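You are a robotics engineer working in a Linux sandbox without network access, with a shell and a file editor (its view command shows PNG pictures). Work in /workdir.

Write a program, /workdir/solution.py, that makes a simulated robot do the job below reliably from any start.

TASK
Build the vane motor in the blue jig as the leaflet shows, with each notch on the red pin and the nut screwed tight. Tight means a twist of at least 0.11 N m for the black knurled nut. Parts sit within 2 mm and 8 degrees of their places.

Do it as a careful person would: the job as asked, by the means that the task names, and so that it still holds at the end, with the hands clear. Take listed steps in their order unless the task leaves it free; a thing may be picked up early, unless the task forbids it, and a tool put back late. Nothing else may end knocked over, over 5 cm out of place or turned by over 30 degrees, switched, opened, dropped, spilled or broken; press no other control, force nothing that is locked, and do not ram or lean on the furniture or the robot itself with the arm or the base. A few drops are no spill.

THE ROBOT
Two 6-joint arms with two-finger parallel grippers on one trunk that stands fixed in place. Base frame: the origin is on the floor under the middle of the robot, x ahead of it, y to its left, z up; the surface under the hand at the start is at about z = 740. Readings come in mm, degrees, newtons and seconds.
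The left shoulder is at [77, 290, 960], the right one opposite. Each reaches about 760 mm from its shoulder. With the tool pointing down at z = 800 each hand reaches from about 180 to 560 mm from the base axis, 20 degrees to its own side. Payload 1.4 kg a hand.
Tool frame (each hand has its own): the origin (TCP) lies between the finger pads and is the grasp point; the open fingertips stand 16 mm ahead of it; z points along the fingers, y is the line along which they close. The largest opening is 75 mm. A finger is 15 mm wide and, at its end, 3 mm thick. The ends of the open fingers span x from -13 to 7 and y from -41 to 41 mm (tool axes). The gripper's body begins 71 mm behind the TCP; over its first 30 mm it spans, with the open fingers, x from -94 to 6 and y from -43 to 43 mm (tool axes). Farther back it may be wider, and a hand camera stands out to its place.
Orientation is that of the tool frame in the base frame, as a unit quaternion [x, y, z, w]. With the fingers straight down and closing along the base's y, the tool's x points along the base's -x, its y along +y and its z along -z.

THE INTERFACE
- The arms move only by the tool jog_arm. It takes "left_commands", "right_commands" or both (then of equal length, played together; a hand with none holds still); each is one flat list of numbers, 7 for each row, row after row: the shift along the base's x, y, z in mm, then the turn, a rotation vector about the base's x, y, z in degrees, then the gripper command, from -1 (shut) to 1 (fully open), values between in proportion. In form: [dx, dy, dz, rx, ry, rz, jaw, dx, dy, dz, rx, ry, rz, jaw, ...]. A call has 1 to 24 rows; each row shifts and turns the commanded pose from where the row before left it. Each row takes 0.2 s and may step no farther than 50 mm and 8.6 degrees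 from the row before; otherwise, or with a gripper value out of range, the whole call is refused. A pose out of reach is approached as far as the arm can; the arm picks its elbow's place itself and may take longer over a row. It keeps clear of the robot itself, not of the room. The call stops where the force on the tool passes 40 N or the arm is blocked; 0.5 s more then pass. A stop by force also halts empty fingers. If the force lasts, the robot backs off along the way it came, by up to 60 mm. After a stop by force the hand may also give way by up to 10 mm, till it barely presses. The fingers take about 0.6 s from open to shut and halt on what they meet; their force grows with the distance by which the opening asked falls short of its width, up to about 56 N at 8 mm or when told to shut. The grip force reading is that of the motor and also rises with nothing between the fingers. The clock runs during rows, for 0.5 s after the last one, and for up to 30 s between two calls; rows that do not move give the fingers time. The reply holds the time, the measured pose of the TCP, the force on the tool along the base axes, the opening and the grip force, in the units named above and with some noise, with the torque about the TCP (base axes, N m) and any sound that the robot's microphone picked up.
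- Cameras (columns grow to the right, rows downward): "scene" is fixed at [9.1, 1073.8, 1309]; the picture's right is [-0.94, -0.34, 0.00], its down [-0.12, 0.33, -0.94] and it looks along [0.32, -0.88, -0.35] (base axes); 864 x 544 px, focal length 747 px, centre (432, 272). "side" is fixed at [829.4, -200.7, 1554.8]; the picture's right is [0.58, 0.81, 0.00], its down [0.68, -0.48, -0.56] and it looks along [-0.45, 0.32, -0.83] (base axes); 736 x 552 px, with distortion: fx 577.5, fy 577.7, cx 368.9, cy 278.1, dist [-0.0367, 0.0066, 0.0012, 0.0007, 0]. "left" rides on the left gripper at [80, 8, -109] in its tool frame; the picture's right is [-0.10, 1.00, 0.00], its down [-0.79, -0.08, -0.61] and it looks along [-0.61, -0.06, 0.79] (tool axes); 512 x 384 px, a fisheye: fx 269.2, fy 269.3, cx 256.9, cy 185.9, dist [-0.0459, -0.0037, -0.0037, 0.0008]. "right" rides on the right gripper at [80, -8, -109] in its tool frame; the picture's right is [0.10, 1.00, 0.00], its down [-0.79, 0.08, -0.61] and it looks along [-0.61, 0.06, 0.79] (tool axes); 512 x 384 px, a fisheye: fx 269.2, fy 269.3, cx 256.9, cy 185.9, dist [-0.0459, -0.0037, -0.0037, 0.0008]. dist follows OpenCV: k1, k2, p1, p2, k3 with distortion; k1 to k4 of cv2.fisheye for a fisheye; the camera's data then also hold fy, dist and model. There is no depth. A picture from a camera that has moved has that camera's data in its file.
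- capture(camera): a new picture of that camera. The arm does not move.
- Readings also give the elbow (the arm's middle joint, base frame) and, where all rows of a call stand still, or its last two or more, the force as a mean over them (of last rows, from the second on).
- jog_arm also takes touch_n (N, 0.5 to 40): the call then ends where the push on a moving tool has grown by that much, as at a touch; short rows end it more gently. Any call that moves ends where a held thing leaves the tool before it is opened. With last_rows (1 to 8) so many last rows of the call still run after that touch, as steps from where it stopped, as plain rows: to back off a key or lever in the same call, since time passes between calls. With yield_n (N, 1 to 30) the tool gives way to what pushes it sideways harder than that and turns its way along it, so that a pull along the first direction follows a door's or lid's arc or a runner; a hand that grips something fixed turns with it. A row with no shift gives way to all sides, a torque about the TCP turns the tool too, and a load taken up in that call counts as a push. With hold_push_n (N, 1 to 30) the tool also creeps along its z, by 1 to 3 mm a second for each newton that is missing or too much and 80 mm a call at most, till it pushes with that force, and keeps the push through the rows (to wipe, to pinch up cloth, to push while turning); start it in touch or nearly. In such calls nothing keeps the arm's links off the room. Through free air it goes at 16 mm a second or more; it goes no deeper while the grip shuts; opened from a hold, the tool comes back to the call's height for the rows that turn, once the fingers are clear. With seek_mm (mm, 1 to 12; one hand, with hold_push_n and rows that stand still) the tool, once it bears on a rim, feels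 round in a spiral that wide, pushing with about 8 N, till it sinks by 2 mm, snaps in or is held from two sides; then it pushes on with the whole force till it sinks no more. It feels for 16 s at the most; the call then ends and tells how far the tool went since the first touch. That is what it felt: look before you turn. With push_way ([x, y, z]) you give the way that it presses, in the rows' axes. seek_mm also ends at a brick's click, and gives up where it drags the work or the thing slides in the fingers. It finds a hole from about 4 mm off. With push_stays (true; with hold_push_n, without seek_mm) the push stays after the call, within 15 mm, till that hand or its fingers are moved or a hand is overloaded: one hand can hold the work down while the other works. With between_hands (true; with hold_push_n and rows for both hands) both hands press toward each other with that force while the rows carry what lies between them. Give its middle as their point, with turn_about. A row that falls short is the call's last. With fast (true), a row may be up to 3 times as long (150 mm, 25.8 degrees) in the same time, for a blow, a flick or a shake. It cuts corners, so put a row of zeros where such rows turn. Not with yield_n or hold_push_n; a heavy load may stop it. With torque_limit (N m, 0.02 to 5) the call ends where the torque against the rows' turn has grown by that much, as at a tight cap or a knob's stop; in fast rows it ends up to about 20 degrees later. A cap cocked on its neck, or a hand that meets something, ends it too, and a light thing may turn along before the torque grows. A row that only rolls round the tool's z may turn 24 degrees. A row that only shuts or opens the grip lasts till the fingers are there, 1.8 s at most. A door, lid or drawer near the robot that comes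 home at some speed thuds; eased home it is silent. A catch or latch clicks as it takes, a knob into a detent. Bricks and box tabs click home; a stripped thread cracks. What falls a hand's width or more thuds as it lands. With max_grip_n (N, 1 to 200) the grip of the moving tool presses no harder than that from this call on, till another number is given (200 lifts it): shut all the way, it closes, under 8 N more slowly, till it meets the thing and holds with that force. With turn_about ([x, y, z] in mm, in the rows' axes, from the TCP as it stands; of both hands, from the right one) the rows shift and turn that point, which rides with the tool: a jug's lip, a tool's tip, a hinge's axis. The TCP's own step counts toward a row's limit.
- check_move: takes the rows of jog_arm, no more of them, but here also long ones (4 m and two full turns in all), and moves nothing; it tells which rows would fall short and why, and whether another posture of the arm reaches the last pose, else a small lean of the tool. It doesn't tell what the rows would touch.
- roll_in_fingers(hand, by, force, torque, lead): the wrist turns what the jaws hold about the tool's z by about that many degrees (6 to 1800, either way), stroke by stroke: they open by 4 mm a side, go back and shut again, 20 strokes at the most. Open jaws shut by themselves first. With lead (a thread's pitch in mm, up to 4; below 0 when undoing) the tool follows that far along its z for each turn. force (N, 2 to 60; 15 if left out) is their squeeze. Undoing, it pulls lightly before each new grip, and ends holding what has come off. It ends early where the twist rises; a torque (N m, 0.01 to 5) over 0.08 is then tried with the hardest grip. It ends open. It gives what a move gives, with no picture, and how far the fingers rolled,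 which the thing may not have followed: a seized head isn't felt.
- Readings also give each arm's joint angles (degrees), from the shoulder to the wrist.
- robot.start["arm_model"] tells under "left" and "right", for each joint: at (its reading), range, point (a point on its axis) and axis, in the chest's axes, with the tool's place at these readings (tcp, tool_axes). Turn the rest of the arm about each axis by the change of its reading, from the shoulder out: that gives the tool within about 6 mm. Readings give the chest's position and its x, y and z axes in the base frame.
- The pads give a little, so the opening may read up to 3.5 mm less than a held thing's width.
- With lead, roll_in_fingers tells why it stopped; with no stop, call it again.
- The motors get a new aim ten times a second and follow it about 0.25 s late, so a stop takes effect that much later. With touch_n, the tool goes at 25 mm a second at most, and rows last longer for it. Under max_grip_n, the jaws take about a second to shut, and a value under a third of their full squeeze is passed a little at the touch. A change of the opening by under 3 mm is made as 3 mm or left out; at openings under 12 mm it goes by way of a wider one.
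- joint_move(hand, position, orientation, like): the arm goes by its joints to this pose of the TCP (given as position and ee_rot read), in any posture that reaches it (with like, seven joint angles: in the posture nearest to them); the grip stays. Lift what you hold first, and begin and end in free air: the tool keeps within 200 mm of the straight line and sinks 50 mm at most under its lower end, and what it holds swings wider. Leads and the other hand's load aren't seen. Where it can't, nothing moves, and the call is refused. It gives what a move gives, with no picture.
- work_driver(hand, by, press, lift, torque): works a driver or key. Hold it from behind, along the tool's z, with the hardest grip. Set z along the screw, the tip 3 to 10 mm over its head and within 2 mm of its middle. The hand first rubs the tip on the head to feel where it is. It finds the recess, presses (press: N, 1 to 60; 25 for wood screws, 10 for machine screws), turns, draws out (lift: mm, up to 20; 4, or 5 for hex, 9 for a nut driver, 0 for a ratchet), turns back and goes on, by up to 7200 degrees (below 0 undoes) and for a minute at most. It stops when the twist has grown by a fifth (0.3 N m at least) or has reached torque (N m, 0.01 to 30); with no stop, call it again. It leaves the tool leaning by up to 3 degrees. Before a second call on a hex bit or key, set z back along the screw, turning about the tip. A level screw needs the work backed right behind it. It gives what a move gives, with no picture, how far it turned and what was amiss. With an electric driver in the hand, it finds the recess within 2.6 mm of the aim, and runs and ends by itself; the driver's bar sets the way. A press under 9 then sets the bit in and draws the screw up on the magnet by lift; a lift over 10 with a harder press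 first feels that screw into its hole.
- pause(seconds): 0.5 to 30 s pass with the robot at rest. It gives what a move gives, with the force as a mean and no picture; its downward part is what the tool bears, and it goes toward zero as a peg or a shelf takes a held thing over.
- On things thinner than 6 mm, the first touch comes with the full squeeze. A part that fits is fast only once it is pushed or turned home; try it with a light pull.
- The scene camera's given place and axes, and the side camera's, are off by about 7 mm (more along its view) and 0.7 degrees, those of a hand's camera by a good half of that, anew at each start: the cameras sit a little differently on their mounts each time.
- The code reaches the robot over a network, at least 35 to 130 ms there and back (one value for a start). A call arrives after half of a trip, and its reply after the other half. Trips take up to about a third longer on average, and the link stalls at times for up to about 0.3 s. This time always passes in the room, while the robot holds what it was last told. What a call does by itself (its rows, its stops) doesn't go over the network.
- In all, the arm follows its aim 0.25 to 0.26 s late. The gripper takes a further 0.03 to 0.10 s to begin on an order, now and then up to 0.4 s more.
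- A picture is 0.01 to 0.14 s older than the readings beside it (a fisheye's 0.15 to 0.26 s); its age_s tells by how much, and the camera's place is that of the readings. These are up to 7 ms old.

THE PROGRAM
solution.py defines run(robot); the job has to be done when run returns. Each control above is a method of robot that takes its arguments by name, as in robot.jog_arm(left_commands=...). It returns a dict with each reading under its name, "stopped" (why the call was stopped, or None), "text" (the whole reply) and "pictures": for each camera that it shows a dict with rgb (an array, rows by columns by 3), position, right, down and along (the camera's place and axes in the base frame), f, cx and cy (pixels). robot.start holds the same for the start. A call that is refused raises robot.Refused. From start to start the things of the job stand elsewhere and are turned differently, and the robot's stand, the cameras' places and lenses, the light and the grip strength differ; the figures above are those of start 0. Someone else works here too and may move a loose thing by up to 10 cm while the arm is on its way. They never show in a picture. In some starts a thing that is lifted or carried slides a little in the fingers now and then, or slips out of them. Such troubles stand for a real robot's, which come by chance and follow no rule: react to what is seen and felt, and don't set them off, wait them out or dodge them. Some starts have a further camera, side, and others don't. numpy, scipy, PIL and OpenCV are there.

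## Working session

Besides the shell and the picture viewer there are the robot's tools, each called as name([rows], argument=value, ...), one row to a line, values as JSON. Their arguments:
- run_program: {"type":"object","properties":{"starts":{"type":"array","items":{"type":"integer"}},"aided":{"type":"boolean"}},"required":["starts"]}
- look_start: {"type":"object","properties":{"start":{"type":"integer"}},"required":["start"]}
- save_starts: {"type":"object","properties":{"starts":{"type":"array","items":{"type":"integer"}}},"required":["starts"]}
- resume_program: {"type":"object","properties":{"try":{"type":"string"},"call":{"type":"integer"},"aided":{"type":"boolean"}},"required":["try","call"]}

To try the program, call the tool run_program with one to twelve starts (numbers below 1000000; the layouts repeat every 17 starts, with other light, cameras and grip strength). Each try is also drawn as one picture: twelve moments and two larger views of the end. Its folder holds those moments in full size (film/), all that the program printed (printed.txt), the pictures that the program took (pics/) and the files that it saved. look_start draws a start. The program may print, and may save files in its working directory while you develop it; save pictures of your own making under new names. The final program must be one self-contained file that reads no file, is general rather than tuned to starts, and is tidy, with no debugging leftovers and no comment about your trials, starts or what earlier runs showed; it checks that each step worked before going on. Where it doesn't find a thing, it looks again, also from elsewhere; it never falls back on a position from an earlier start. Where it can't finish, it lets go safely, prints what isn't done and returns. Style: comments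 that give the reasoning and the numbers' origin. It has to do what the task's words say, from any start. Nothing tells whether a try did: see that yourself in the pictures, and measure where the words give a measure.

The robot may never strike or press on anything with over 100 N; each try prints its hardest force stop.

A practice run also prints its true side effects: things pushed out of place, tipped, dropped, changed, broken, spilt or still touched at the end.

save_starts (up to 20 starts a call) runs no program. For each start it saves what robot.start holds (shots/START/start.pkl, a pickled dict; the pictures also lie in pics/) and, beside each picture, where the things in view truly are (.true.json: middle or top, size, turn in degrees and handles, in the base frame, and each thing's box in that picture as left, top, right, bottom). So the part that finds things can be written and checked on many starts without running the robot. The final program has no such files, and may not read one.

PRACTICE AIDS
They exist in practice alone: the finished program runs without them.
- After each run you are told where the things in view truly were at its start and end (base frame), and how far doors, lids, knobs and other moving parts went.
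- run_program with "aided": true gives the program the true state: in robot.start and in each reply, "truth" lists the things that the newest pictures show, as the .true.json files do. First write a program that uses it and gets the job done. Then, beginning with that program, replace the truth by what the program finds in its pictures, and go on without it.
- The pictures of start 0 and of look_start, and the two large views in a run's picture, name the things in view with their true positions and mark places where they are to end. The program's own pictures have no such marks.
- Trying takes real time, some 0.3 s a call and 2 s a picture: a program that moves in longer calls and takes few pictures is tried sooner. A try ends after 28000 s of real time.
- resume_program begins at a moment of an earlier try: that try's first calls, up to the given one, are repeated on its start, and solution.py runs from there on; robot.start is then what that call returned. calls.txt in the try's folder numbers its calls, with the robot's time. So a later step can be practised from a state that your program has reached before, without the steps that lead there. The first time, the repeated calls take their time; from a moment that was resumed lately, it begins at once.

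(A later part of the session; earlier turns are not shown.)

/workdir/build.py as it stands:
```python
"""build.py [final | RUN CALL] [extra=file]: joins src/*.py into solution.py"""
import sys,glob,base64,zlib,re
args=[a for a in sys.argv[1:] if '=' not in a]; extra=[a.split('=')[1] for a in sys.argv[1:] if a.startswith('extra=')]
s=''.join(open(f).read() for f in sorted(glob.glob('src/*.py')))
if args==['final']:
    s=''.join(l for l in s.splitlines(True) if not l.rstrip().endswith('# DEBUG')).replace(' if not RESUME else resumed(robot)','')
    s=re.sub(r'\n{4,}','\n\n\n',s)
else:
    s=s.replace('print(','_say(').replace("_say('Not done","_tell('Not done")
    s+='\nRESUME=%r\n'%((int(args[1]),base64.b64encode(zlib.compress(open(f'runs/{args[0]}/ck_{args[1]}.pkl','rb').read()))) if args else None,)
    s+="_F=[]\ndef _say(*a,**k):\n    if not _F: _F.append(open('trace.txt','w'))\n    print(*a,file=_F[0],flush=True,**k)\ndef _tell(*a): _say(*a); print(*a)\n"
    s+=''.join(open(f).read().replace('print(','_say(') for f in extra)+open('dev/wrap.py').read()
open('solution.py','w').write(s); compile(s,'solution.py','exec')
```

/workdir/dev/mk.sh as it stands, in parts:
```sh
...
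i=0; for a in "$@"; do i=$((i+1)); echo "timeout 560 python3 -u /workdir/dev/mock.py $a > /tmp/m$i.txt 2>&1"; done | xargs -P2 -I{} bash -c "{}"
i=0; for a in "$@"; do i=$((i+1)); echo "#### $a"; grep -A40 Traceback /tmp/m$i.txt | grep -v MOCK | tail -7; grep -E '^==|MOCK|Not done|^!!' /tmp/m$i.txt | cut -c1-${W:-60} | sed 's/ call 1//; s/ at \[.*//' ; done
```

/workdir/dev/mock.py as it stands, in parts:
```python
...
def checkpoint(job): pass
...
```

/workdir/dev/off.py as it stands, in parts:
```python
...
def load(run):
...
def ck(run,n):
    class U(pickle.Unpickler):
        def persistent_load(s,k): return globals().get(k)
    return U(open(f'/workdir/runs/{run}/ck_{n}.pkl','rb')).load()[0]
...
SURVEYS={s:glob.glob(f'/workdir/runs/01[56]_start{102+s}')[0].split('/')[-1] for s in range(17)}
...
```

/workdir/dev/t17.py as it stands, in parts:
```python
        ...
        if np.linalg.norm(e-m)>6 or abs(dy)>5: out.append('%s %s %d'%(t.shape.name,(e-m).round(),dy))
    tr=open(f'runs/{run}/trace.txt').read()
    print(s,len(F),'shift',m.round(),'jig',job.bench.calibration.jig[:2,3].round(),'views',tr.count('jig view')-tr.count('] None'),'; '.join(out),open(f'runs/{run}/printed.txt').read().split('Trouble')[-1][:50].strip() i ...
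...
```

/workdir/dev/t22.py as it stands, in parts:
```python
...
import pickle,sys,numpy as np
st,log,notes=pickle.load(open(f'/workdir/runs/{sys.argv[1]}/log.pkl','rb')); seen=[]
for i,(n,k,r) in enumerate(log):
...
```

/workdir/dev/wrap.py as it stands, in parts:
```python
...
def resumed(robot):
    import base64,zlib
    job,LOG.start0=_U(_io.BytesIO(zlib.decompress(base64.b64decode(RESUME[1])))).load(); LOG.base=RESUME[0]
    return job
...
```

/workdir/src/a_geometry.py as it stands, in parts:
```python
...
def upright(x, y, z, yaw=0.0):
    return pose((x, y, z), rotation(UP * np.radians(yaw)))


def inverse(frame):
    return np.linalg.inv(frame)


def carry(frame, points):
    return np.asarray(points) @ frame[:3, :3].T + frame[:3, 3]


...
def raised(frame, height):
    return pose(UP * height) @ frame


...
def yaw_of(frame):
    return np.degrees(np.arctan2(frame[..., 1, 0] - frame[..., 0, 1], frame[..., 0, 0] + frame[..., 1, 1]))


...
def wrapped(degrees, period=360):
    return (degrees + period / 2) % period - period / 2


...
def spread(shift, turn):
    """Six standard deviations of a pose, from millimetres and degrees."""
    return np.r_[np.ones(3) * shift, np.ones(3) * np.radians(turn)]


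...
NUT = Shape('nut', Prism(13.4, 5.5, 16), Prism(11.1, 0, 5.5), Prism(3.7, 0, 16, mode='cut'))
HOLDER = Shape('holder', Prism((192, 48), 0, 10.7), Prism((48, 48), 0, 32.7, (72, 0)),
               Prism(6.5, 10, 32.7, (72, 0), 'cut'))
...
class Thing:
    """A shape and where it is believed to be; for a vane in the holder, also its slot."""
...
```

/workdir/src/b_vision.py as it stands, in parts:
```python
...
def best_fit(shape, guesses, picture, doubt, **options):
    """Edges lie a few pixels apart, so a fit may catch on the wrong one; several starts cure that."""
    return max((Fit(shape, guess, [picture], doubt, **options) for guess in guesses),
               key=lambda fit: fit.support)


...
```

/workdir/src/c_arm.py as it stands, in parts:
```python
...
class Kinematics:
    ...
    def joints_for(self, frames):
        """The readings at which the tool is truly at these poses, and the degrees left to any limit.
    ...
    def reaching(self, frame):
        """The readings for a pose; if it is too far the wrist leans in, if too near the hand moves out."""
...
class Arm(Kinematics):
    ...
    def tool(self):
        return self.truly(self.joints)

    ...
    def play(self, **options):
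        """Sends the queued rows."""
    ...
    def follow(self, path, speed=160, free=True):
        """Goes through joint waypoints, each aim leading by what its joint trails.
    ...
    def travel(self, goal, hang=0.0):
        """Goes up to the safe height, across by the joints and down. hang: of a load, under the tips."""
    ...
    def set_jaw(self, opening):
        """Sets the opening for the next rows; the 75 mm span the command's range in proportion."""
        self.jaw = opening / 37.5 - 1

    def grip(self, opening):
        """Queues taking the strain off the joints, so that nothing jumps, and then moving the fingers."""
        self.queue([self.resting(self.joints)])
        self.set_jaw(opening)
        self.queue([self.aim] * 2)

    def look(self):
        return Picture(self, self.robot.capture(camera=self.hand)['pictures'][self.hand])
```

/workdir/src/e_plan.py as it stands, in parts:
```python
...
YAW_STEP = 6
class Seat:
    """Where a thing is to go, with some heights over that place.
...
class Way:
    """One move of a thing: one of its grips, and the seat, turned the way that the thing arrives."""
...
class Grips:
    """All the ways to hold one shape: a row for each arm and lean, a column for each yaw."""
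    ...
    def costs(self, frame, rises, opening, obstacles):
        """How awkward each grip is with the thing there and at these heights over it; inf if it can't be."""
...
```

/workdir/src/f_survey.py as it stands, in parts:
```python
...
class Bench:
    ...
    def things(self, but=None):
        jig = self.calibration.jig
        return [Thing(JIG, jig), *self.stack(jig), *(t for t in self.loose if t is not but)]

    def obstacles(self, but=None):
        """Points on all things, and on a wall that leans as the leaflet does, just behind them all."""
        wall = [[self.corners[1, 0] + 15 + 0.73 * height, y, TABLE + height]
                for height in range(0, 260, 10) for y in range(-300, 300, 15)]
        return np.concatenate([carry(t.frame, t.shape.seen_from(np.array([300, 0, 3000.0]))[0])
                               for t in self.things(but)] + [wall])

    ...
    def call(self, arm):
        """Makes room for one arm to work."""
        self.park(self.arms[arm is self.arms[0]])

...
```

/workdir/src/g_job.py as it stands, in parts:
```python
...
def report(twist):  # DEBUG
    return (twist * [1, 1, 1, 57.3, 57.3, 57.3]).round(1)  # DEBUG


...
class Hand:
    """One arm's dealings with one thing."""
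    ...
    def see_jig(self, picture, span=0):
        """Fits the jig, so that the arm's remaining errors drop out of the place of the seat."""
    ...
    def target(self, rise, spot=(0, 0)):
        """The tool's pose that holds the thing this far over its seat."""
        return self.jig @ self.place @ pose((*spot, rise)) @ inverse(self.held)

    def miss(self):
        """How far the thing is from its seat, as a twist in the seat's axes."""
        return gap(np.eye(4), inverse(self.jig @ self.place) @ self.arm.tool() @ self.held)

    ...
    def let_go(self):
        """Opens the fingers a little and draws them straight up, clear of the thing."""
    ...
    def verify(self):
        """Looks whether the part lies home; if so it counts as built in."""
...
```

run_program(starts=[0,5], aided=true)

```text
start 0: the program ran to its end; ended at 602 s after 343 calls; force stops 0; side effects: vm nut is still touched; picture: runs/021_start0/film.png
truly, at the start (base frame, mm): ball bearing middle [503.0, -141.0, 744.0], turned -51.0 degrees; bronze end plate middle [451.0, 224.0, 745.0], turned -91.0 degrees; ball bearing middle [331.0, -7.0, 744.0], turned 112.0 degrees; bronze end plate middle [552.0, 177.0, 745.0], turned -141.0 degrees; dark motor cylinder middle [399.0, 74.0, 752.0], turned 69.0 degrees; slotted rotor middle [322.0, 137.0, 778.0], turned -178.0 degrees; fibre vane middle [543.0, -56.0, 755.0], turned -102.0 degrees; fibre vane middle [510.0, -49.0, 755.0], turned -102.0 degrees; fibre vane middle [477.0, -42.0, 755.0], turned -102.0 degrees; fibre vane middle [443.0, -35.0, 755.0], turned -102.0 degrees; black knurled nut middle [581.0, -177.0, 748.0], turned 7.0 degrees; nylon parts holder middle [522.0, -52.0, 756.0],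 turned 78.0 degrees; yellow-taped bundle middle [185.0, -480.0, 758.0], turned -179.0 degrees; fine P400 sanding disc middle [590.0, 373.0, 761.0], turned 115.0 degrees; red-taped bundle middle [115.0, -480.0, 758.0], turned -180.0 degrees
truly, at the end (base frame, mm): ball bearing middle [499.0, 100.0, 807.0], turned 35.0 degrees; bronze end plate middle [500.0, 100.0, 769.0], turned -90.0 degrees; ball bearing middle [500.0, 100.0, 765.0], turned -158.0 degrees; bronze end plate middle [500.0, 100.0, 803.0], turned -90.0 degrees; dark motor cylinder middle [500.0, 100.0, 786.0], turned -90.0 degrees; slotted rotor middle [500.0, 100.0, 786.0], turned 180.0 degrees; fibre vane middle [500.0, 82.0, 785.0], turned -90.0 degrees; fibre vane middle [484.0, 100.0, 785.0], turned -180.0 degrees; fibre vane middle [500.0, 115.0, 785.0], turned -90.0 degrees; fibre vane middle [515.0, 100.0, 785.0], turned 0.0 degrees; black knurled nut middle [499.0, 100.0, 827.0], turned 96.0 degrees; nylon parts holder middle [519.0, -51.0, 756.0], turned 78.0 degrees; leaflet middle [738.0, 61.0, 873.0], turned -90.0 degrees; fine P400 sanding disc middle [590.0, 373.0, 761.0], turned 115.0 degrees; blue tray middle [420.0, 572.0, 771.0], turned -90.0 degrees; medium P240 sanding disc middle [735.0, 369.0, 761.0], turned 95.0 degrees
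truly, parts that move: brown tube carton left bottom flap turns from 90 (shut) to 0 (open) degrees: 0 at the start, 0 to 0 on the way, 0 at the end; brown tube carton left wall turns from 90 (shut) to 0 (open) degrees: 2 at the start, 2 to 2 on the way, 2 at the end
Traceback (most recent call last):
  File "solution.py", line 1622, in run
    try: _run(LOG)
         ~~~~^^^^^
  File "solution.py", line 1578, in run
    job.build()
    ~~~~~~~~~^^
  File "solution.py", line 1566, in build
    self.move(*STEPS[len(self.bench.built)])
    ~~~~~~~~~^^^^^^^^^^^^^^^^^^^^^^^^^^^^^^^
  File "solution.py", line 1545, in move
    raise KeyboardInterrupt  # DEBUG
    ^^^^^^^^^^^^^^^^^^^^^^^
KeyboardInterrupt
calls 343 cpu 117

start 5: the program ran to its end; ended at 448 s after 230 calls; force stops 0; side effects: vm nut is still touched; picture: runs/021_start5/film.png
truly, at the start (base frame, mm): ball bearing middle [287.0, -116.0, 744.0], turned -13.0 degrees; bronze end plate middle [238.0, 113.0, 745.0], turned -105.0 degrees; ball bearing middle [279.0, -53.0, 744.0], turned 36.0 degrees; bronze end plate middle [324.0, 98.0, 745.0], turned 91.0 degrees; dark motor cylinder middle [466.0, 198.0, 752.0], turned 36.0 degrees; slotted rotor middle [460.0, -118.0, 778.0], turned -125.0 degrees; fibre vane middle [454.0, -11.0, 755.0], turned -76.0 degrees; fibre vane middle [421.0, -20.0, 755.0], turned -76.0 degrees; fibre vane middle [389.0, -28.0, 755.0], turned -76.0 degrees; fibre vane middle [356.0, -36.0, 755.0], turned -76.0 degrees; black knurled nut middle [421.0, -213.0, 748.0], turned -34.0 degrees; nylon parts holder middle [433.0, -17.0, 756.0], turned 104.0 degrees; fine P400 sanding disc middle [490.0, 373.0, 761.0], turned 115.0 degrees; leaflet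 middle [651.0, -18.0, 873.0], turned -89.0 degrees
truly, at the end (base frame, mm): ball bearing middle [400.0, 100.0, 807.0], turned 81.0 degrees; bronze end plate middle [399.0, 100.0, 769.0], turned -93.0 degrees; ball bearing middle [400.0, 100.0, 765.0], turned 128.0 degrees; bronze end plate middle [400.0, 100.0, 803.0], turned -90.0 degrees; dark motor cylinder middle [400.0, 100.0, 786.0], turned -91.0 degrees; slotted rotor middle [400.0, 100.0, 786.0], turned -91.0 degrees; fibre vane middle [383.0, 100.0, 785.0], turned -1.0 degrees; fibre vane middle [414.0, 100.0, 785.0], turned -1.0 degrees; fibre vane middle [399.0, 85.0, 785.0], turned -91.0 degrees; fibre vane middle [400.0, 115.0, 785.0], turned 89.0 degrees; black knurled nut middle [400.0, 100.0, 828.0], turned 57.0 degrees; nylon parts holder middle [432.0, -17.0, 756.0], turned 104.0 degrees; leaflet middle [651.0, -18.0, 873.0], turned -89.0 degrees; fine P400 sanding disc middle [490.0, 373.0, 761.0], turned 115.0 degrees; blue tray middle [320.0, 572.0, 771.0], turned -90.0 degrees; medium P240 sanding disc middle [635.0, 369.0, 761.0], turned 95.0 degrees
Traceback (most recent call last):
  File "solution.py", line 1622, in run
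    try: _run(LOG)
         ~~~~^^^^^
  File "solution.py", line 1578, in run
    job.build()
    ~~~~~~~~~^^
  File "solution.py", line 1566, in build
    self.move(*STEPS[len(self.bench.built)])
    ~~~~~~~~~^^^^^^^^^^^^^^^^^^^^^^^^^^^^^^^
  File "solution.py", line 1545, in move
    raise KeyboardInterrupt  # DEBUG
    ^^^^^^^^^^^^^^^^^^^^^^^
KeyboardInterrupt
calls 230 cpu 88
```

```bash
cd /workdir && cat > dev/sum.py <<'E'
"""sum.py RUN...: one line per move"""
import sys,re,glob
for run in [r for a in sys.argv[1:] for r in sorted(glob.glob('/workdir/runs/'+a+'*'))]:
    T=open(run+'/trace.txt').read(); print('####',run.split('/')[-1])
    for b in T.split('\n== ')[1:]:
        h=b.split('\n')[0]; m=re.match(r'(.*) call (\d+) (\w)\w+ \((-?\d+), (-?[\d.]{1,3})\d*\) cost (\S+)',h)
        pl=re.findall(r'placed (\d+) (\S+) \[([^\]]*)\]',b)
        print(m[1],m[2],m[3],m[4],m[5],'c',m[6],'at',b.count('   at '),'peck',b.count('  peck'),'ask',b.count('askew'),*(['pl',pl[0][1],re.sub(' +',' ',pl[0][2])] if pl else []),*[l[:170] for l in b.split('\n') if l.startswith(('!!','Not done'))])
E
python3 dev/sum.py 021; ls runs/021_start*/ck_* | tail -40 | tr '\n' ' ' | sed 's/runs\/021_start//g'
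```

```text
#### 021_start0
bearing 34 l 0 1.0 c 0.1 at 1 peck 1 ask 0 pl 0.65 -0.2 0.1 -0.2 -1.3 -0.3 0. 
lower plate 51 l 0 1.0 c 0.1 at 1 peck 1 ask 1 pl 0.92  0.7 -0.1 -0.2 -0.2 0.2 -0.5
rotor 71 l 0 1.0 c 0.1 at 1 peck 1 ask 0 pl 0.77 -0.1 -0.1 -0.3 -0.1 0.2 -0.2
cylinder 87 l 0 1.0 c 0.1 at 1 peck 2 ask 0 pl 0.91  0.4 -0.4 0.1 -0.5 -0.1 -0.5
vane 110 l 8 6 c 1.8 at 1 peck 21 ask 0 pl 0.0 0. 0. 0. 0. 0. 0.
vane 166 l 0 3 c 2.2 at 2 peck 1 ask 0 pl 0.54 -0.3 -0.1 3.9 0.2 -0.5 1.2
vane 181 r 30 -5 c 4.6 at 1 peck 1 ask 0 pl 0.61  0.2 0.1 0.7 -0.4 0.7 0.8
vane 197 r 30 -5 c 4.8 at 1 peck 1 ask 0 pl 0.55 -0.1 0.2 3.2 -0.6 -0.4 -1.3
upper plate 211 l 0 1.0 c 0.4 at 0 peck 0 ask 0
upper plate 215 l 8 1.6 c 1.0 at 2 peck 1 ask 0 pl 0.88 -0.1 -0.2 0.1 -1.3 0.2 -0.1
bearing 233 r 30 3.5 c 3.1 at 1 peck 21 ask 3 !! the bearing does not go in
bearing 299 l 0 1.0 c 0.1 at 1 peck 6 ask 1 pl 0.91  0. -0.1 -1.1 0.8 -0.2 0. 
nut 330 r 30 3.5 c 3.1 at 2 peck 0 ask 1
#### 021_start5
bearing 34 l 0 1.0 c 0.1 at 1 peck 1 ask 0 pl 0.85 -0.4 0.2 0.5 0.1 0.1 0. 
lower plate 51 l 0 1.0 c 0.1 at 1 peck 1 ask 0 pl 0.92 -0.6 -0. -0.5 -0.3 -0.5 -3.4
rotor 68 r 16 2.3 c 1.6 at 1 peck 2 ask 0 pl 0.68  0.6 -0. -0.5 -0.8 -1.4 1.3
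cylinder 87 l 0 1.0 c 0.1 at 1 peck 1 ask 0 pl 0.93  0.6 0.6 0.5 0.1 -0.1 2. 
vane 107 l 0 3 c 0.9 at 1 peck 1 ask 0 pl 0.56  0.3 0.1 -0.3 -0.4 0.7 0.5
vane 121 l 0 3 c 1.1 at 1 peck 1 ask 0 pl 0.56 -0.1 0.1 -0.3 -0.4 -0.4 -0.1
vane 135 l 0 3 c 1.4 at 1 peck 2 ask 0 pl 0.67  0.5 -0.1 -0.3 0.4 1.2 -1.5
vane 152 l 24 -5 c 4.3 at 1 peck 1 ask 0 pl 0.59  0.2 0.3 4.7 -0.8 0.5 -0.6
upper plate 167 r 0 1.0 c 3.2 at 1 peck 0 ask 0
upper plate 181 l 0 1.0 c 0.1 at 3 peck 1 ask 0 pl 0.91 -0.4 -0.5 -0.8 1.2 -1. 0.3
bearing 202 l 0 1.0 c 0.1 at 1 peck 1 ask 0 pl 0.73 -0.2 -0.3 -0.8 0.5 0.1 0. 
nut 218 r 0 1.0 c 0.8 at 1 peck 1 ask 0
0/ck_223.pkl 0/ck_233.pkl 0/ck_241.pkl 0/ck_299.pkl 0/ck_308.pkl 0/ck_330.pkl 0/ck_339.pkl 0/ck_34.pkl 0/ck_343.pkl 0/ck_42.pkl 0/ck_51.pkl 0/ck_58.pkl 0/ck_71.pkl 0/ck_78.pkl 0/ck_87.pkl 0/ck_95.pkl 5/ck_107.pkl 5/ck_114.pkl 5/ck_121.pkl 5/ck_128.pkl 5/ck_135.pkl 5/ck_142.pkl 5/ck_152.pkl 5/ck_160.pkl 5/ck_167.pkl 5/ck_181.pkl 5/ck_192.pkl 5/ck_202.pkl 5/ck_209.pkl 5/ck_218.pkl 5/ck_226.pkl 5/ck_230.pkl 5/ck_34.pkl 5/ck_42.pkl 5/ck_51.pkl 5/ck_58.pkl 5/ck_68.pkl 5/ck_76.pkl 5/ck_87.pkl 5/ck_95.pkl 
```

```bash
cd /workdir && cat > dev/x6.py <<'E'

def nut_truth():
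    return [(t['centre'],t['yaw'],t['tilt']) for t in LOG.log[-1][2].get('truth',[]) if 'nut' in t['name']]
def run(robot):
    job=resumed(robot); hand=job.hand; arm=hand.arm; H=arm.hand
    print('start',report(hand.miss()))
    axis=hand.jig@hand.place; hold=hand.way.hold
    def at(yaw,rise): return axis@upright(0,0,rise,yaw)@hold
    def now():
        f=inverse(axis)@arm.tool()@inverse(hold); return yaw_of(f),f[2,3],f[:2,3]
    yaws=np.arange(-360,361,3.); J,room=arm.joints_for(np.array([at(y,6) for y in yaws]))
    k=np.argmin(abs(yaws-now()[0])); lo=hi=k
    while room[lo-1]>4 and abs(J[lo-1]-J[lo]).max()<.3: lo-=1
    while room[hi+1]>4 and abs(J[hi+1]-J[hi]).max()<.3: hi+=1
    lo,hi,y=yaws[lo],yaws[hi],now()[0]; print('range',lo,hi,y)
    rise=now()[1]; stuck=0
    for stroke in range(26):
        while y>lo+1:
            y2=max(lo,y-75); path=[arm.reaching(at(v,rise-4)) for v in np.linspace(y,y2,8)[1:]]
            arm.follow(path,150,False); y=y2; r=arm.reply; n=now(); rise=min(n[1],12.5)
            lag=wrapped(n[0]-y)
            print(stroke,'y',round(y),'lag',round(lag,2),'rise',round(n[1],1),n[2].round(1),'F',r.get(H+'_mean force'),'T',r[H+'_ft_torque'],'w',arm.opening,r[H+'_finger_force'],[l for l in r['text'].split('\n') if not l.startswith(('left','right','chest','clock'))])
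        arm.load=0; arm.grip(38); arm.play(); arm.look(); print('   truth',nut_truth(),'call',LOG.base+len(LOG.log))
        z=nut_truth()[0][0][2]
        stuck=stuck+1 if stroke and (z,nut_truth()[0][1])==last else 0; last=(z,nut_truth()[0][1])
        checkpoint(job)
        if stuck>1: break
        rise=z-8-740-72
        arm.follow([arm.reaching(at(v,rise)) for v in np.linspace(y,hi,16)[1:]],160); y=hi
        print('   back',now())
        arm.grip(0); arm.play(max_grip_n=12)
E
python3 build.py 021_start5 230 extra=dev/x6.py
```

```text
(no output)
```

resume_program(try="021_start5", call=230, aided=true)

```text
start 5: the program ran to its end; ended at 654 s after 130 calls; force stops 0; side effects: vm nut is still touched; picture: runs/022_start5/film.png
truly, at the start (base frame, mm): ball bearing middle [287.0, -116.0, 744.0], turned -13.0 degrees; bronze end plate middle [238.0, 113.0, 745.0], turned -105.0 degrees; ball bearing middle [279.0, -53.0, 744.0], turned 36.0 degrees; bronze end plate middle [324.0, 98.0, 745.0], turned 91.0 degrees; dark motor cylinder middle [466.0, 198.0, 752.0], turned 36.0 degrees; slotted rotor middle [460.0, -118.0, 778.0], turned -125.0 degrees; fibre vane middle [454.0, -11.0, 755.0], turned -76.0 degrees; fibre vane middle [421.0, -20.0, 755.0], turned -76.0 degrees; fibre vane middle [389.0, -28.0, 755.0], turned -76.0 degrees; fibre vane middle [356.0, -36.0, 755.0], turned -76.0 degrees; black knurled nut middle [421.0, -213.0, 748.0], turned -34.0 degrees; nylon parts holder middle [433.0, -17.0, 756.0], turned 104.0 degrees; fine P400 sanding disc middle [490.0, 373.0, 761.0], turned 115.0 degrees; leaflet middle [651.0, -18.0, 873.0], turned -89.0 degrees
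truly, at the end (base frame, mm): ball bearing middle [400.0, 100.0, 807.0], turned 81.0 degrees; bronze end plate middle [400.0, 100.0, 769.0], turned -92.0 degrees; ball bearing middle [400.0, 100.0, 765.0], turned 128.0 degrees; bronze end plate middle [400.0, 100.0, 803.0], turned -90.0 degrees; dark motor cylinder middle [400.0, 100.0, 786.0], turned -90.0 degrees; slotted rotor middle [400.0, 100.0, 786.0], turned -94.0 degrees; fibre vane middle [383.0, 101.0, 785.0], turned -2.0 degrees; fibre vane middle [414.0, 99.0, 785.0], turned -3.0 degrees; fibre vane middle [399.0, 85.0, 785.0], turned -92.0 degrees; fibre vane middle [401.0, 115.0, 785.0], turned 87.0 degrees; black knurled nut middle [400.0, 100.0, 825.0], turned 51.0 degrees; nylon parts holder middle [432.0, -17.0, 756.0], turned 104.0 degrees; leaflet middle [651.0, -18.0, 873.0], turned -89.0 degrees; fine P400 sanding disc middle [490.0, 373.0, 761.0], turned 115.0 degrees; blue tray middle [320.0, 572.0, 771.0], turned -90.0 degrees; medium P240 sanding disc middle [635.0, 369.0, 761.0], turned 95.0 degrees
calls 130 cpu 3
```

```bash
cd /workdir && sed -E 's/np.float64//g; s/ +/ /g; s/array//g' runs/022_start5/trace.txt | head -110 | cut -c1-170
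```

```text
start [-0.4 1.1 5.9 0.1 -0.1 0. ]
range -9.0 6.0 0.1433567180206998
0 y -9 lag 0.13 rise 4.9 [0.1 1. ] F [-4.91, -7.09, -0.39] T [0.03, 0.06, 0.08] w 25.2 51.1 []
 truth [([400.0, 100.0, 827.0], 49.0, 0)] call 233
 back ((5.861382747160514), (5.990096900954242), ([-1.7616571 , 1.95466484]))
1 y -9 lag 0.07 rise 7.9 [0.4 1.9] F [-5.26, -7.12, 0.2] T [-0.01, 0.02, 0.04] w 26.2 12.6 []
 truth [([400.0, 100.0, 827.0], 34.0, 0)] call 238
 back ((6.3942169565734615), (5.200813450023865), ([0.6410599 , 1.37434991]))
2 y -9 lag 0.2 rise 0.1 [0.6 3.5] F [-5.42, -7.14, -0.55] T [0.01, 0.0, 0.09] w 25.4 11.8 []
 truth [([400.0, 100.0, 827.0], 19.0, 0)] call 243
 back ((6.192332148220883), (5.543628043829045), ([0.86938389, 0.9490861 ]))
3 y -9 lag 0.43 rise 1.8 [1.2 2.7] F [-3.12, -3.8, -0.4] T [0.02, 0.0, 0.06] w 26.2 12.2 []
 truth [([400.0, 100.0, 827.0], 4.0, 0)] call 248
 back ((6.0135030691034235), (5.329653970906378), ([1.23848849, 1.62198157]))
4 y -9 lag 0.1 rise 0.7 [1. 3.3] F [-5.57, -7.23, -0.23] T [-0.01, -0.02, 0.06] w 25.4 8.9 []
 truth [([400.0, 100.0, 826.0], -10.0, 0)] call 253
 back ((6.122217102348759), (4.704993374278985), ([2.2954404 , 1.30388392]))
5 y -9 lag 0.32 rise 0.6 [1.2 3.1] F [-4.21, -5.85, 0.02] T [0.03, -0.03, 0.1] w 26.2 12.1 []
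 truth [([400.0, 100.0, 826.0], -25.0, 0)] call 258
 back ((5.855551490876008), (5.4028983848180125), ([2.07335388, 1.01921263]))
6 y -9 lag 0.23 rise 2.5 [0.7 2.1] F [-5.07, -6.83, -0.11] T [0.01, -0.03, 0.03] w 25.7 9.8 []
 truth [([400.0, 100.0, 826.0], -39.0, 0)] call 263
 back ((6.021251117429855), (4.822188927319377), ([1.77387192, 0.3616011 ]))
7 y -9 lag 0.18 rise 3.5 [0.9 1.8] F [-5.09, -7.01, 0.17] T [0.03, -0.02, 0.05] w 26.2 12.8 []
 truth [([400.0, 100.0, 826.0], -54.0, 0)] call 268
 back ((6.26312686436143), (3.320885039976382), ([0.58855818, 1.8196903 ]))
8 y -9 lag 0.59 rise 1.8 [1. 3.] F [-4.65, -5.8, -0.09] T [0.0, -0.01, 0.06] w 25.4 11.7 []
 truth [([400.0, 100.0, 826.0], -69.0, 0)] call 273
 back ((6.160889677475975), (4.442629568806328), ([1.78089418, 1.2385944 ]))
9 y -9 lag 0.27 rise 3.5 [1.9 3.2] F [-5.26, -6.9, 0.14] T [-0.04, 0.04, 0.06] w 26.2 11.1 []
 truth [([400.0, 100.0, 826.0], -83.0, 0)] call 278
 back ((6.026571981337797), (5.064828750681674), ([1.86971199, 1.6688148 ]))
10 y -9 lag 0.23 rise 4.9 [1.3 2.5] F [-3.33, -4.11, 0.3] T [-0.04, 0.04, 0.07] w 25.7 11.8 []
 truth [([400.0, 100.0, 826.0], -98.0, 0)] call 283
 back ((6.203719783692271), (6.152533145036514), ([ 3.45244391, -0.08904433]))
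11 y -9 lag 0.45 rise 3.7 [0.9 1.8] F [-3.09, -4.54, 0.08] T [0.03, 0.0, 0.03] w 25.9 13.3 []
 truth [([400.0, 100.0, 826.0], -112.0, 0)] call 288
 back ((6.130319607378202), (4.983025384050578), ([2.32829792, 1.19932107]))
12 y -9 lag 0.42 rise 4.3 [0.8 2.2] F [-5.21, -7.05, -0.29] T [0.02, -0.07, 0.05] w 25.7 11.4 []
 truth [([400.0, 100.0, 826.0], -126.0, 0)] call 293
 back ((6.036658170231109), (3.7987378685325126), ([0.95845238, 1.3871453 ]))
13 y -9 lag 0.54 rise 1.7 [1.3 2.5] F [-4.93, -7.3, -0.01] T [0.0, 0.02, 0.07] w 25.9 12.1 []
 truth [([400.0, 100.0, 826.0], -141.0, 0)] call 298
 back ((6.005388249459438), (4.109033854959613), ([1.03644682, 0.46510859]))
14 y -9 lag 0.32 rise -0.2 [1.5 2.5] F [-2.49, -3.42, 0.1] T [-0.02, 0.03, 0.05] w 25.9 11.9 []
 truth [([400.0, 100.0, 826.0], -156.0, 0)] call 303
 back ((6.226252263168602), (5.105857252417849), ([1.44735915, 0.09008193]))
15 y -9 lag 0.3 rise 5.0 [0.7 1. ] F [-5.24, -6.73, 0.09] T [0.04, -0.03, 0.08] w 25.9 12.9 []
 truth [([400.0, 100.0, 826.0], -169.0, 0)] call 308
 back ((6.197867173597895), (4.453206098577613), ([1.4010416 , 0.83632127]))
16 y -9 lag 0.06 rise 4.7 [0.6 1.7] F [-5.06, -7.1, -0.04] T [0.02, -0.01, 0.08] w 25.9 12.9 []
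 truth [([400.0, 100.0, 826.0], 176.0, 0)] call 313
 back ((5.990963590382079), (5.183286418008169), ([2.18420249, 0.43016497]))
17 y -9 lag 0.15 rise 1.7 [1. 2.2] F [-4.56, -6.36, -0.15] T [0.02, 0.0, 0.05] w 25.9 12.6 []
 truth [([400.0, 100.0, 826.0], 162.0, 0)] call 318
 back ((6.075779679460842), (6.287647075951384), ([2.1561498 , 0.23442178]))
18 y -9 lag 0.52 rise 5.0 [0.6 1.8] F [-4.14, -6.08, -0.1] T [0.02, -0.01, 0.04] w 25.9 11.9 []
 truth [([400.0, 100.0, 826.0], 148.0, 0)] call 323
 back ((5.942361201988533), (4.4035263102074005), ([0.38473544, 1.4155464 ]))
19 y -9 lag 0.16 rise 3.0 [1.4 1.5] F [-0.24, -0.07, 1.5] T [0.03, 0.06, 0.06] w 25.4 11.9 []
 truth [([400.0, 100.0, 826.0], 137.0, 0)] call 328
 back ((6.32945256050301), (4.4977648097353615), ([1.85058291, 1.02974342]))
20 y -9 lag 0.22 rise 2.5 [1.3 2.3] F [-1.46, -1.42, 0.79] T [-0.02, 0.05, 0.05] w 26.2 13.6 []
 truth [([400.0, 100.0, 826.0], 122.0, 0)] call 333
 back ((5.839420387436271), (3.9092647513723513), ([0.99015112, 1.11857744]))
21 y -9 lag 0.14 rise 3.1 [0.7 2.4] F [-4.18, -5.74, -0.14] T [-0.01, -0.03, 0.03] w 25.4 11.6 []
 truth [([400.0, 100.0, 826.0], 108.0, 0)] call 338
 back ((6.139721127281435), (3.4840898365897637), ([1.01659081, 1.19210115]))
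22 y -9 lag 0.51 rise 2.4 [1.1 2.3] F [-1.81, -2.17, -0.37] T [-0.05, 0.03, 0.05] w 26.2 12.3 []
 truth [([400.0, 100.0, 826.0], 94.0, 0)] call 343
 back ((5.9391947093320425), (4.814419787753643), ([2.34879389, 0.31345891]))
23 y -9 lag 0.4 rise 3.2 [0.8 2. ] F [-5.64, -8.1, 0.43] T [-0.03, -0.05, 0.05] w 25.4 11.8 []
 truth [([400.0, 100.0, 826.0], 79.0, 0)] call 348
 back ((6.2364866963916405), (2.493236705337374), ([0.70551241, 1.15208735]))
24 y -9 lag 0.24 rise -1.4 [0.9 2.8] F [-4.44, -5.77, -0.42] T [0.03, -0.06, 0.04] w 26.4 11.6 []
 truth [([400.0, 100.0, 825.0], 65.0, 0)] call 353
 back ((6.099318804431067), (4.313665626352861), ([2.23394818, 0.02470142]))
25 y -9 lag 0.5 rise 5.7 [0.9 1.6] F [-4.71, -5.79, -0.19] T [0.07, -0.02, 0.01] w 25.4 10.4 []
 truth [([400.0, 100.0, 825.0], 50.0, 0)] call 358
 back ((6.18989005284995), (4.142327712063416), ([-0.07423967, 1.74560191]))
```

```bash
cd /workdir && cat > dev/t24.py <<'E'
exec(open('/workdir/dev/off.py').read())
for s in range(17):
    run=SURVEYS[s]; st,log,notes=pickle.load(open(f'runs/{run}/log.pkl','rb')); job=ck(run,len(log)); b=job.bench
    if s in(0,5) or 1:
        b.loose=[t for t in b.loose if t.shape is HOLDER]
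        g=Grips(job.arms,NUT); C=g.costs(raised(b.calibration.jig,72),(0,8),50,b.obstacles()); out=[]
        for (arm,lean,_),c in zip(g.kinds,C):
            c=c-abs(lean-1)/20
            L=[max(map(len,''.join('x' if v else ' ' for v in np.tile(c<th,2)).split() or ['']))*6 for th in(.7,3)]
            if L[1]>60: out.append('%s%d:%d/%d'%(arm.hand[0],lean,*L))
        print(s,b.calibration.jig[:2,3].round(),*out)
E
OMP_NUM_THREADS=1 python3 dev/t24.py
```

```text
Traceback (most recent call last):
  File "/workdir/dev/t24.py", line 6, in <module>
    g=Grips(job.arms,NUT); C=g.costs(raised(b.calibration.jig,72),(0,8),50,b.obstacles()); out=[]
                                                                           ~~~~~~~~~~~^^
  File "/workdir/src/f_survey.py", line 58, in obstacles
    wall = [[self.corners[1, 0] + 15 + 0.73 * height, y, TABLE + height]
             ^^^^^^^^^^^^
AttributeError: 'Bench' object has no attribute 'corners'
```

```bash
cd /workdir && cat >> dev/off.py <<'E'
def surveyed(s):
    run=SURVEYS[s]; st,log,notes=pickle.load(open(f'/workdir/runs/{run}/log.pkl','rb')); job=ck(run,len(log)); b=job.bench
    b.holder=b.loose[0]; P=np.concatenate([carry(t.frame,t.shape.points) for t in b.things()]); b.corners=np.array([P.min(0),P.max(0)])
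    for t in b.loose:
        if not hasattr(t,'slot'): t.slot=None
    return job
E
sed -i 's/^    run=SURVEYS.*job=ck(run,len(log)); b=job.bench/    job=surveyed(s); b=job.bench/' dev/t24.py; OMP_NUM_THREADS=1 python3 dev/t24.py
```

```text
0 [492.  99.] l0:84/114 l8:228/234 l16:222/228 l24:210/222 l30:204/210 l36:192/198 r30:78/78 r36:102/102
1 [506. 108.] l0:66/84 l8:234/234 l16:222/222 l24:198/210 l30:198/198 l36:186/186 r36:78/90
2 [496. -51.] l24:96/96 l30:120/120 l36:132/132 r8:228/234 r16:198/222 r24:186/198 r30:186/186 r36:174/186
3 [449.   3.] l0:66/78 l8:234/234 l16:222/222 l24:204/216 l30:192/204 l36:186/192 r8:228/234 r16:210/222 r24:186/198 r30:186/186 r36:180/186
4 [330. 108.] l-8:252/252 l0:240/240 l8:228/240 l16:222/228 l24:216/216 l30:204/204 l36:192/204 r0:60/72 r8:228/234 r16:216/228 r24:198/210 r30:186/198 r36:186/186
5 [390. 106.] l-8:246/246 l0:234/246 l8:234/234 l16:222/228 l24:210/216 l30:210/210 l36:198/198 r16:144/162 r24:162/168 r30:162/168 r36:162/168
6 [491.  61.] l0:60/72 l8:228/234 l16:222/228 l24:198/210 l30:198/198 l36:186/186 r24:84/96 r30:120/120 r36:132/132
7 [462. 100.] l-8:72/84 l0:234/240 l8:228/234 l16:222/228 l24:216/222 l30:210/210 l36:198/204 r24:84/84 r30:114/120 r36:132/132
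8 [444. 111.] l-8:240/252 l0:240/240 l8:228/240 l16:228/228 l24:216/216 l30:204/216 l36:204/204 r24:84/84 r30:108/120 r36:132/132
9 [343. 106.] l-8:246/252 l0:240/246 l8:228/234 l16:222/228 l24:216/216 l30:204/210 l36:198/198 r0:48/66 r8:228/234 r16:222/228 r24:198/198 r30:186/192 r36:186/186
10 [506.   1.] l16:84/102 l24:144/144 l30:144/156 l36:156/156 r16:84/102 r24:138/144 r30:150/156 r36:156/156
11 [458.  -9.] l8:228/234 l16:186/198 l24:174/186 l30:174/174 l36:174/174 r0:54/72 r8:228/234 r16:222/228 r24:198/204 r30:186/192 r36:180/186
12 [548. 164.] l8:228/234 l16:210/222 l24:186/198 l30:186/186 l36:174/186
13 [453. 151.] l-8:240/246 l0:240/240 l8:228/234 l16:222/228 l24:216/216 l30:204/216 l36:204/204 r36:90/90
14 [506. 147.] l0:84/240 l8:228/234 l16:222/228 l24:210/222 l30:198/204 l36:192/198
15 [466. 112.] l-8:72/90 l0:240/240 l8:228/234 l16:222/228 l24:216/216 l30:204/216 l36:204/204 r30:96/96 r36:114/114
16 [376. 161.] l-8:246/252 l0:240/246 l8:234/234 l16:222/228 l24:210/216 l30:204/210 l36:198/198 r24:90/102 r30:120/126 r36:132/138
```

```bash
cd /workdir && cat > dev/x7.py <<'E'

def nut_truth():
    return [(t['centre'][2],t['yaw']) for t in LOG.log[-1][2].get('truth',[]) if 'nut' in t['name'] or 'rotor' in t['name']]
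def run(robot):
    job=resumed(robot); bench=job.bench
    job.hand.place=upright(0,0,79,yaw_of(job.hand.place)); job.hand.let_go(); job.hand.verify()
    nut=bench.built.pop(); frame=bench.calibration.jig@upright(0,0,72); grips=Grips(job.arms,NUT)
    usable=grips.costs(frame,(0,8),50,bench.obstacles())<2.5
    runs=np.array([[np.argmin(np.roll(row[::-1],k+1)) for k in range(len(row))] for row in usable])
    grip=np.unravel_index(runs.argmax(),runs.shape); sweep=(runs.max()-2)*YAW_STEP
    hand=Hand(bench,Way(0,Thing(NUT,frame),grips,grip,Seat(frame))); arm=hand.arm; H=arm.hand
    print(H,grips.kinds[grip[0]][1],sweep)
    def arc(a,b,rise): return [arm.reaching(hand.jig@upright(0,0,72+rise,-v)@hand.way.hold) for v in np.linspace(a,b,int(abs(a-b)/10)+2)[1:]]
    rise=7; bench.call(arm); arm.set_jaw(50); arm.travel(hand.target(rise)); tight=0
    for stroke in range(20):
        p=arm.look(); truth=nut_truth(); hand.see_jig(p)
        fit=best_fit(NUT,[hand.jig@upright(0,0,72+rise+d) for d in(-2,0,2)],p,spread([.4,.4,3],.3))
        rise=(inverse(hand.jig)@fit.frame)[2,3]-72
        print(stroke,'call',LOG.base+len(LOG.log),'nut',fit.count,round(fit.support,2),round(rise,1),truth,'hand',report(hand.miss()))
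        checkpoint(job)
        if tight>3: break
        arm.grip(0); arm.play(max_grip_n=(12,12,20,200)[tight]); out=[]
        for a,b in((0,sweep/3),(sweep/3,2*sweep/3),(2*sweep/3,sweep)):
            arm.follow(arc(a,b,rise-1.5),160,False); r=arm.reply; m=hand.miss(); lag=wrapped(yaw_of(inverse(hand.jig)@arm.tool()@hand.held)+b)
            print('    lag',round(lag,2),m[:3].round(1),'F',r.get(H+'_mean force'),'T',r[H+'_ft_torque'],arm.opening,r[H+'_finger_force'],[l for l in r['text'].split('\n') if not l.startswith(('left','right','chest','clock'))])
        tight+=tight>0 or abs(r[H+'_ft_torque'][2])>.16
        arm.grip(50); arm.follow(arc(sweep,0,rise))
E
python3 build.py 021_start5 230 extra=dev/x7.py
```

```text
(no output)
```

resume_program(try="021_start5", call=230, aided=true)

```text
start 5: the program ran to its end; ended at 740 s after 89 calls; force stops 0; side effects: vm nut is still touched; picture: runs/023_start5/film.png
truly, at the start (base frame, mm): ball bearing middle [287.0, -116.0, 744.0], turned -13.0 degrees; bronze end plate middle [238.0, 113.0, 745.0], turned -105.0 degrees; ball bearing middle [279.0, -53.0, 744.0], turned 36.0 degrees; bronze end plate middle [324.0, 98.0, 745.0], turned 91.0 degrees; dark motor cylinder middle [466.0, 198.0, 752.0], turned 36.0 degrees; slotted rotor middle [460.0, -118.0, 778.0], turned -125.0 degrees; fibre vane middle [454.0, -11.0, 755.0], turned -76.0 degrees; fibre vane middle [421.0, -20.0, 755.0], turned -76.0 degrees; fibre vane middle [389.0, -28.0, 755.0], turned -76.0 degrees; fibre vane middle [356.0, -36.0, 755.0], turned -76.0 degrees; black knurled nut middle [421.0, -213.0, 748.0], turned -34.0 degrees; nylon parts holder middle [433.0, -17.0, 756.0], turned 104.0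 degrees; fine P400 sanding disc middle [490.0, 373.0, 761.0], turned 115.0 degrees; leaflet middle [651.0, -18.0, 873.0], turned -89.0 degrees
truly, at the end (base frame, mm): ball bearing middle [401.0, 101.0, 807.0], turned 84.0 degrees; bronze end plate middle [401.0, 100.0, 769.0], turned -90.0 degrees; bronze end plate middle [401.0, 100.0, 803.0], turned -87.0 degrees; dark motor cylinder middle [401.0, 101.0, 786.0], turned -88.0 degrees; slotted rotor middle [400.0, 100.0, 786.0], turned -90.0 degrees; black knurled nut middle [400.0, 100.0, 819.0], turned 58.0 degrees; nylon parts holder middle [432.0, -17.0, 756.0], turned 104.0 degrees; leaflet middle [651.0, -18.0, 873.0], turned -89.0 degrees; yellow-taped bundle middle [85.0, -480.0, 758.0], turned -179.0 degrees; fine P400 sanding disc middle [490.0, 373.0, 761.0], turned 115.0 degrees; red-taped bundle middle [15.0, -480.0, 758.0], turned -180.0 degrees; medium P240 sanding disc middle [635.0, 369.0, 761.0], turned 95.0 degrees; blue-taped bundle middle [-55.0, -480.0, 758.0], turned 179.0 degrees
Traceback (most recent call last):
  File "solution.py", line 1649, in run
    try: _run(LOG)
         ~~~~^^^^^
  File "solution.py", line 1611, in run
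    arm.follow(arc(a,b,rise-1.5),160,False); r=arm.reply; m=hand.miss(); lag=wrapped(yaw_of(inverse(hand.jig)@arm.tool()@hand.held)+b)
    ~~~~~~~~~~^^^^^^^^^^^^^^^^^^^^^^^^^^^^^
  File "solution.py", line 698, in follow
    self.play()
    ~~~~~~~~~^^
  File "solution.py", line 657, in play
    raise Trouble(f'the {self.hand} arm fell short: {why}')
<run_path>.Trouble: the left arm fell short: stopped in row 16 (left hand): the held thing left the tool; the commanded pose is now the measured one
calls 89 cpu 5
```

```bash
cd /workdir && sed -E 's/np.float64//g; s/ +/ /g; s/array//g' runs/023_start5/trace.txt | grep -v '^ jig' | head -110 | cut -c1-170
```

```text
 placed 99 0.67 [ 0. -0. -0.9 -0.7 -1.6 0. ] [([400.0, 100.0, 827.0], 57.0, 0)]
left -8 234
0 call 237 nut 98 0.55 8.7 [(827.0, 57.0)] hand [ 3.8 -0.2 3.5 0.8 -0.5 -0. ]
 lag 0.2 [ 1.3 -2.4 5.2] F [-4.85, 2.87, 0.11] T [-0.01, 0.0, 0.06] 26.2 12.5 []
 lag -0.15 [-2.1 -2.3 6.5] F [5.74, -3.58, -0.15] T [-0.05, 0.13, 0.08] 26.2 12.9 []
 lag 0.6 [ 0.8 -0. 5.1] F [3.58, -3.34, -1.26] T [0.05, 0.05, 0.04] 26.2 12.9 []
1 call 244 nut 101 0.56 7.1 [(826.0, -176.0)] hand [0.5 0.3 7.7 0.6 0.3 0. ]
 lag 0.04 [ 1.1 -0.4 7.8] F [-4.69, 3.2, 1.45] T [-0.03, -0.01, 0.06] 25.9 12.8 []
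 lag 0.21 [ 2. -1.9 8.8] F [4.88, -2.44, 1.33] T [-0.04, 0.1, 0.06] 25.9 12.0 []
 lag 0.93 [ 2.8 -3.3 7.4] F [2.83, -2.58, 0.09] T [0.04, 0.01, 0.08] 25.7 10.4 []
2 call 251 nut 101 0.54 8.1 [(825.0, -39.0)] hand [ 0.1 -0.4 6.6 0.3 0.2 -0.1]
 lag 0.4 [1.7 0. 7.2] F [-4.15, 2.89, 0.98] T [-0.09, 0.03, 0.08] 25.7 12.1 []
 lag 0.07 [ 2.4 -2. 8.5] F [5.13, -2.22, 0.17] T [0.01, 0.06, 0.05] 25.7 11.9 []
 lag 1.23 [ 2.5 -4. 7.4] F [3.43, -2.63, -0.11] T [-0.01, -0.04, 0.05] 25.7 11.8 []
3 call 258 nut 101 0.49 8.7 [(824.0, 85.0)] hand [-0.1 1.1 7.9 0. 0.1 0.1]
 lag 0.29 [1.6 0.5 8.4] F [-4.52, 2.61, 0.55] T [-0.03, 0.0, 0.08] 25.9 12.8 []
 lag 0.18 [ 3.1 -2.1 9.7] F [4.49, -2.4, 1.1] T [0.0, -0.02, 0.07] 25.9 12.5 []
 lag 1.02 [ 3.1 -4.6 8.1] F [3.42, -2.39, 0.18] T [0.05, -0.04, 0.05] 25.9 12.6 []
4 call 265 nut 101 0.61 8.1 [(823.0, -149.0)] hand [-0.2 -0.4 8.3 0.1 -0.1 -0.1]
 lag 0.23 [1.3 0.4 8. ] F [-4.78, 2.93, 0.81] T [-0.1, -0.01, 0.1] 26.2 13.0 []
 lag 0.35 [ 3.7 -2. 9.3] F [2.46, -1.03, 0.43] T [0.0, 0.04, 0.09] 26.2 12.6 []
 lag 0.74 [ 3.5 -4.6 7.5] F [3.6, -2.75, 0.06] T [0.08, -0.07, 0.07] 26.2 13.2 []
5 call 272 nut 100 0.55 7.1 [(786.0, -94.0), (823.0, -18.0)] hand [-0.4 -1.3 8. 0.1 -0.1 0. ]
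 lag 0.42 [1.4 0.3 8.6] F [-5.04, 2.87, 1.38] T [-0.06, 0.02, 0.07] 25.4 11.1 []
 lag 0.51 [ 3.8 -2.3 9.6] F [4.44, -1.77, 1.28] T [-0.03, 0.09, 0.04] 25.4 11.7 []
 lag 0.84 [ 3.6 -5.4 8.2] F [3.25, -2.69, 0.09] T [0.05, 0.01, 0.06] 25.4 11.7 []
6 call 279 nut 100 0.58 6.8 [(786.0, -94.0), (822.0, 113.0)] hand [ 0.4 0.9 6.8 -0.4 -0.1 0.2]
 lag 0.48 [1.4 0.3 7.2] F [-4.37, 3.06, 1.18] T [-0.07, 0.03, 0.1] 25.9 11.2 []
 lag 0.31 [ 3.4 -2.3 8.2] F [4.27, -1.9, 0.95] T [-0.01, 0.07, 0.09] 25.9 11.5 []
 lag 0.86 [ 3.2 -4.3 7. ] F [3.37, -2.68, -0.42] T [0.03, -0.04, 0.05] 25.7 10.7 []
7 call 286 nut 99 0.55 3.4 [(786.0, -94.0), (821.0, -122.0)] hand [-0.1 -0.2 6.5 0.4 0. -0.1]
 lag 0.48 [ 1.4 -0. 5.9] F [-2.76, 1.53, 2.41] T [0.04, 0.02, 0.06] 25.9 11.9 []
 lag 0.29 [ 3.3 -2.3 7. ] F [4.27, -1.96, 2.04] T [-0.04, 0.04, 0.05] 26.2 12.4 []
 lag 0.79 [ 4. -4.6 5.2] F [2.92, -2.66, 0.68] T [0.08, 0.02, 0.07] 26.2 12.5 []
8 call 293 nut 103 0.66 1.3 [(786.0, -94.0), (820.0, 7.0)] hand [-0.4 0.3 2.7 -0.4 -0.2 0. ]
 lag 0.56 [1. 1. 2.5] F [-3.38, 1.65, 2.12] T [-0.02, 0.05, 0.05] 25.7 10.7 []
 lag 0.1 [ 3.5 -1.5 3.9] F [5.32, -2.39, 1.85] T [-0.08, 0.12, 0.07] 25.7 11.2 []
 lag 1.04 [ 3.5 -4.7 2.7] F [2.83, -2.58, 0.62] T [-0.05, 0.0, 0.05] 25.7 11.2 []
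9 call 300 nut 101 0.71 0.5 [(786.0, -94.0), (820.0, 142.0)] hand [ 0.5 -0.8 0.8 0.1 -0.2 0.1]
 lag 1.04 [1.2 0.4 0.9] F [-5.21, 3.26, 1.91] T [-0.09, 0.02, 0.17] 25.9 12.4 []
 lag 0.93 [ 3.5 -1.7 1.4] F [4.98, -2.41, 0.83] T [0.0, 0.11, 0.1] 26.2 13.7 []
 lag 1.32 [ 1.7 -1.5 -0.2] F [2.28, -2.72, 0.11] T [0.04, 0.01, 0.19] 25.9 12.9 []
10 call 307 nut 99 0.64 0.0 [(786.0, -94.0), (819.0, 60.0)] hand [-0.3 0. -0.1 0.1 0.1 0.1]
 lag 1.33 [ 1.5 -0.8 -0.4] F [-3.47, 2.71, 1.15] T [-0.03, 0.01, 0.2] 25.7 9.6 []
 lag 0.72 [ 4.1 -1.7 0.8] F [4.99, -2.4, 0.77] T [-0.07, 0.05, 0.08] 26.2 11.8 []
 lag 1.43 [ 1.6 -1.1 -0.9] F [2.18, -3.1, 0.04] T [0.06, -0.02, 0.18] 25.9 11.3 []
11 call 314 nut 98 0.75 0.3 [(786.0, -94.0), (819.0, 60.0)] hand [-0.4 0.1 -0.5 -0.1 0.2 -0. ]
 lag 0.73 [ 1.7 0.3 -0.4] F [-5.21, 2.88, 0.73] T [-0.04, 0.03, 0.07] 25.4 19.3 []
 lag 1.53 [ 2.5 -2.4 0.8] F [5.03, -2.01, 0.83] T [-0.05, 0.12, 0.23] 25.9 22.1 []
!! STOP call 318 ['clock: 739.0', "left joints allow a turn about the tool's z of: [10.0, -230.0]", 'stopped in row 16 (left hand): the held thing left the tool; the comm
```

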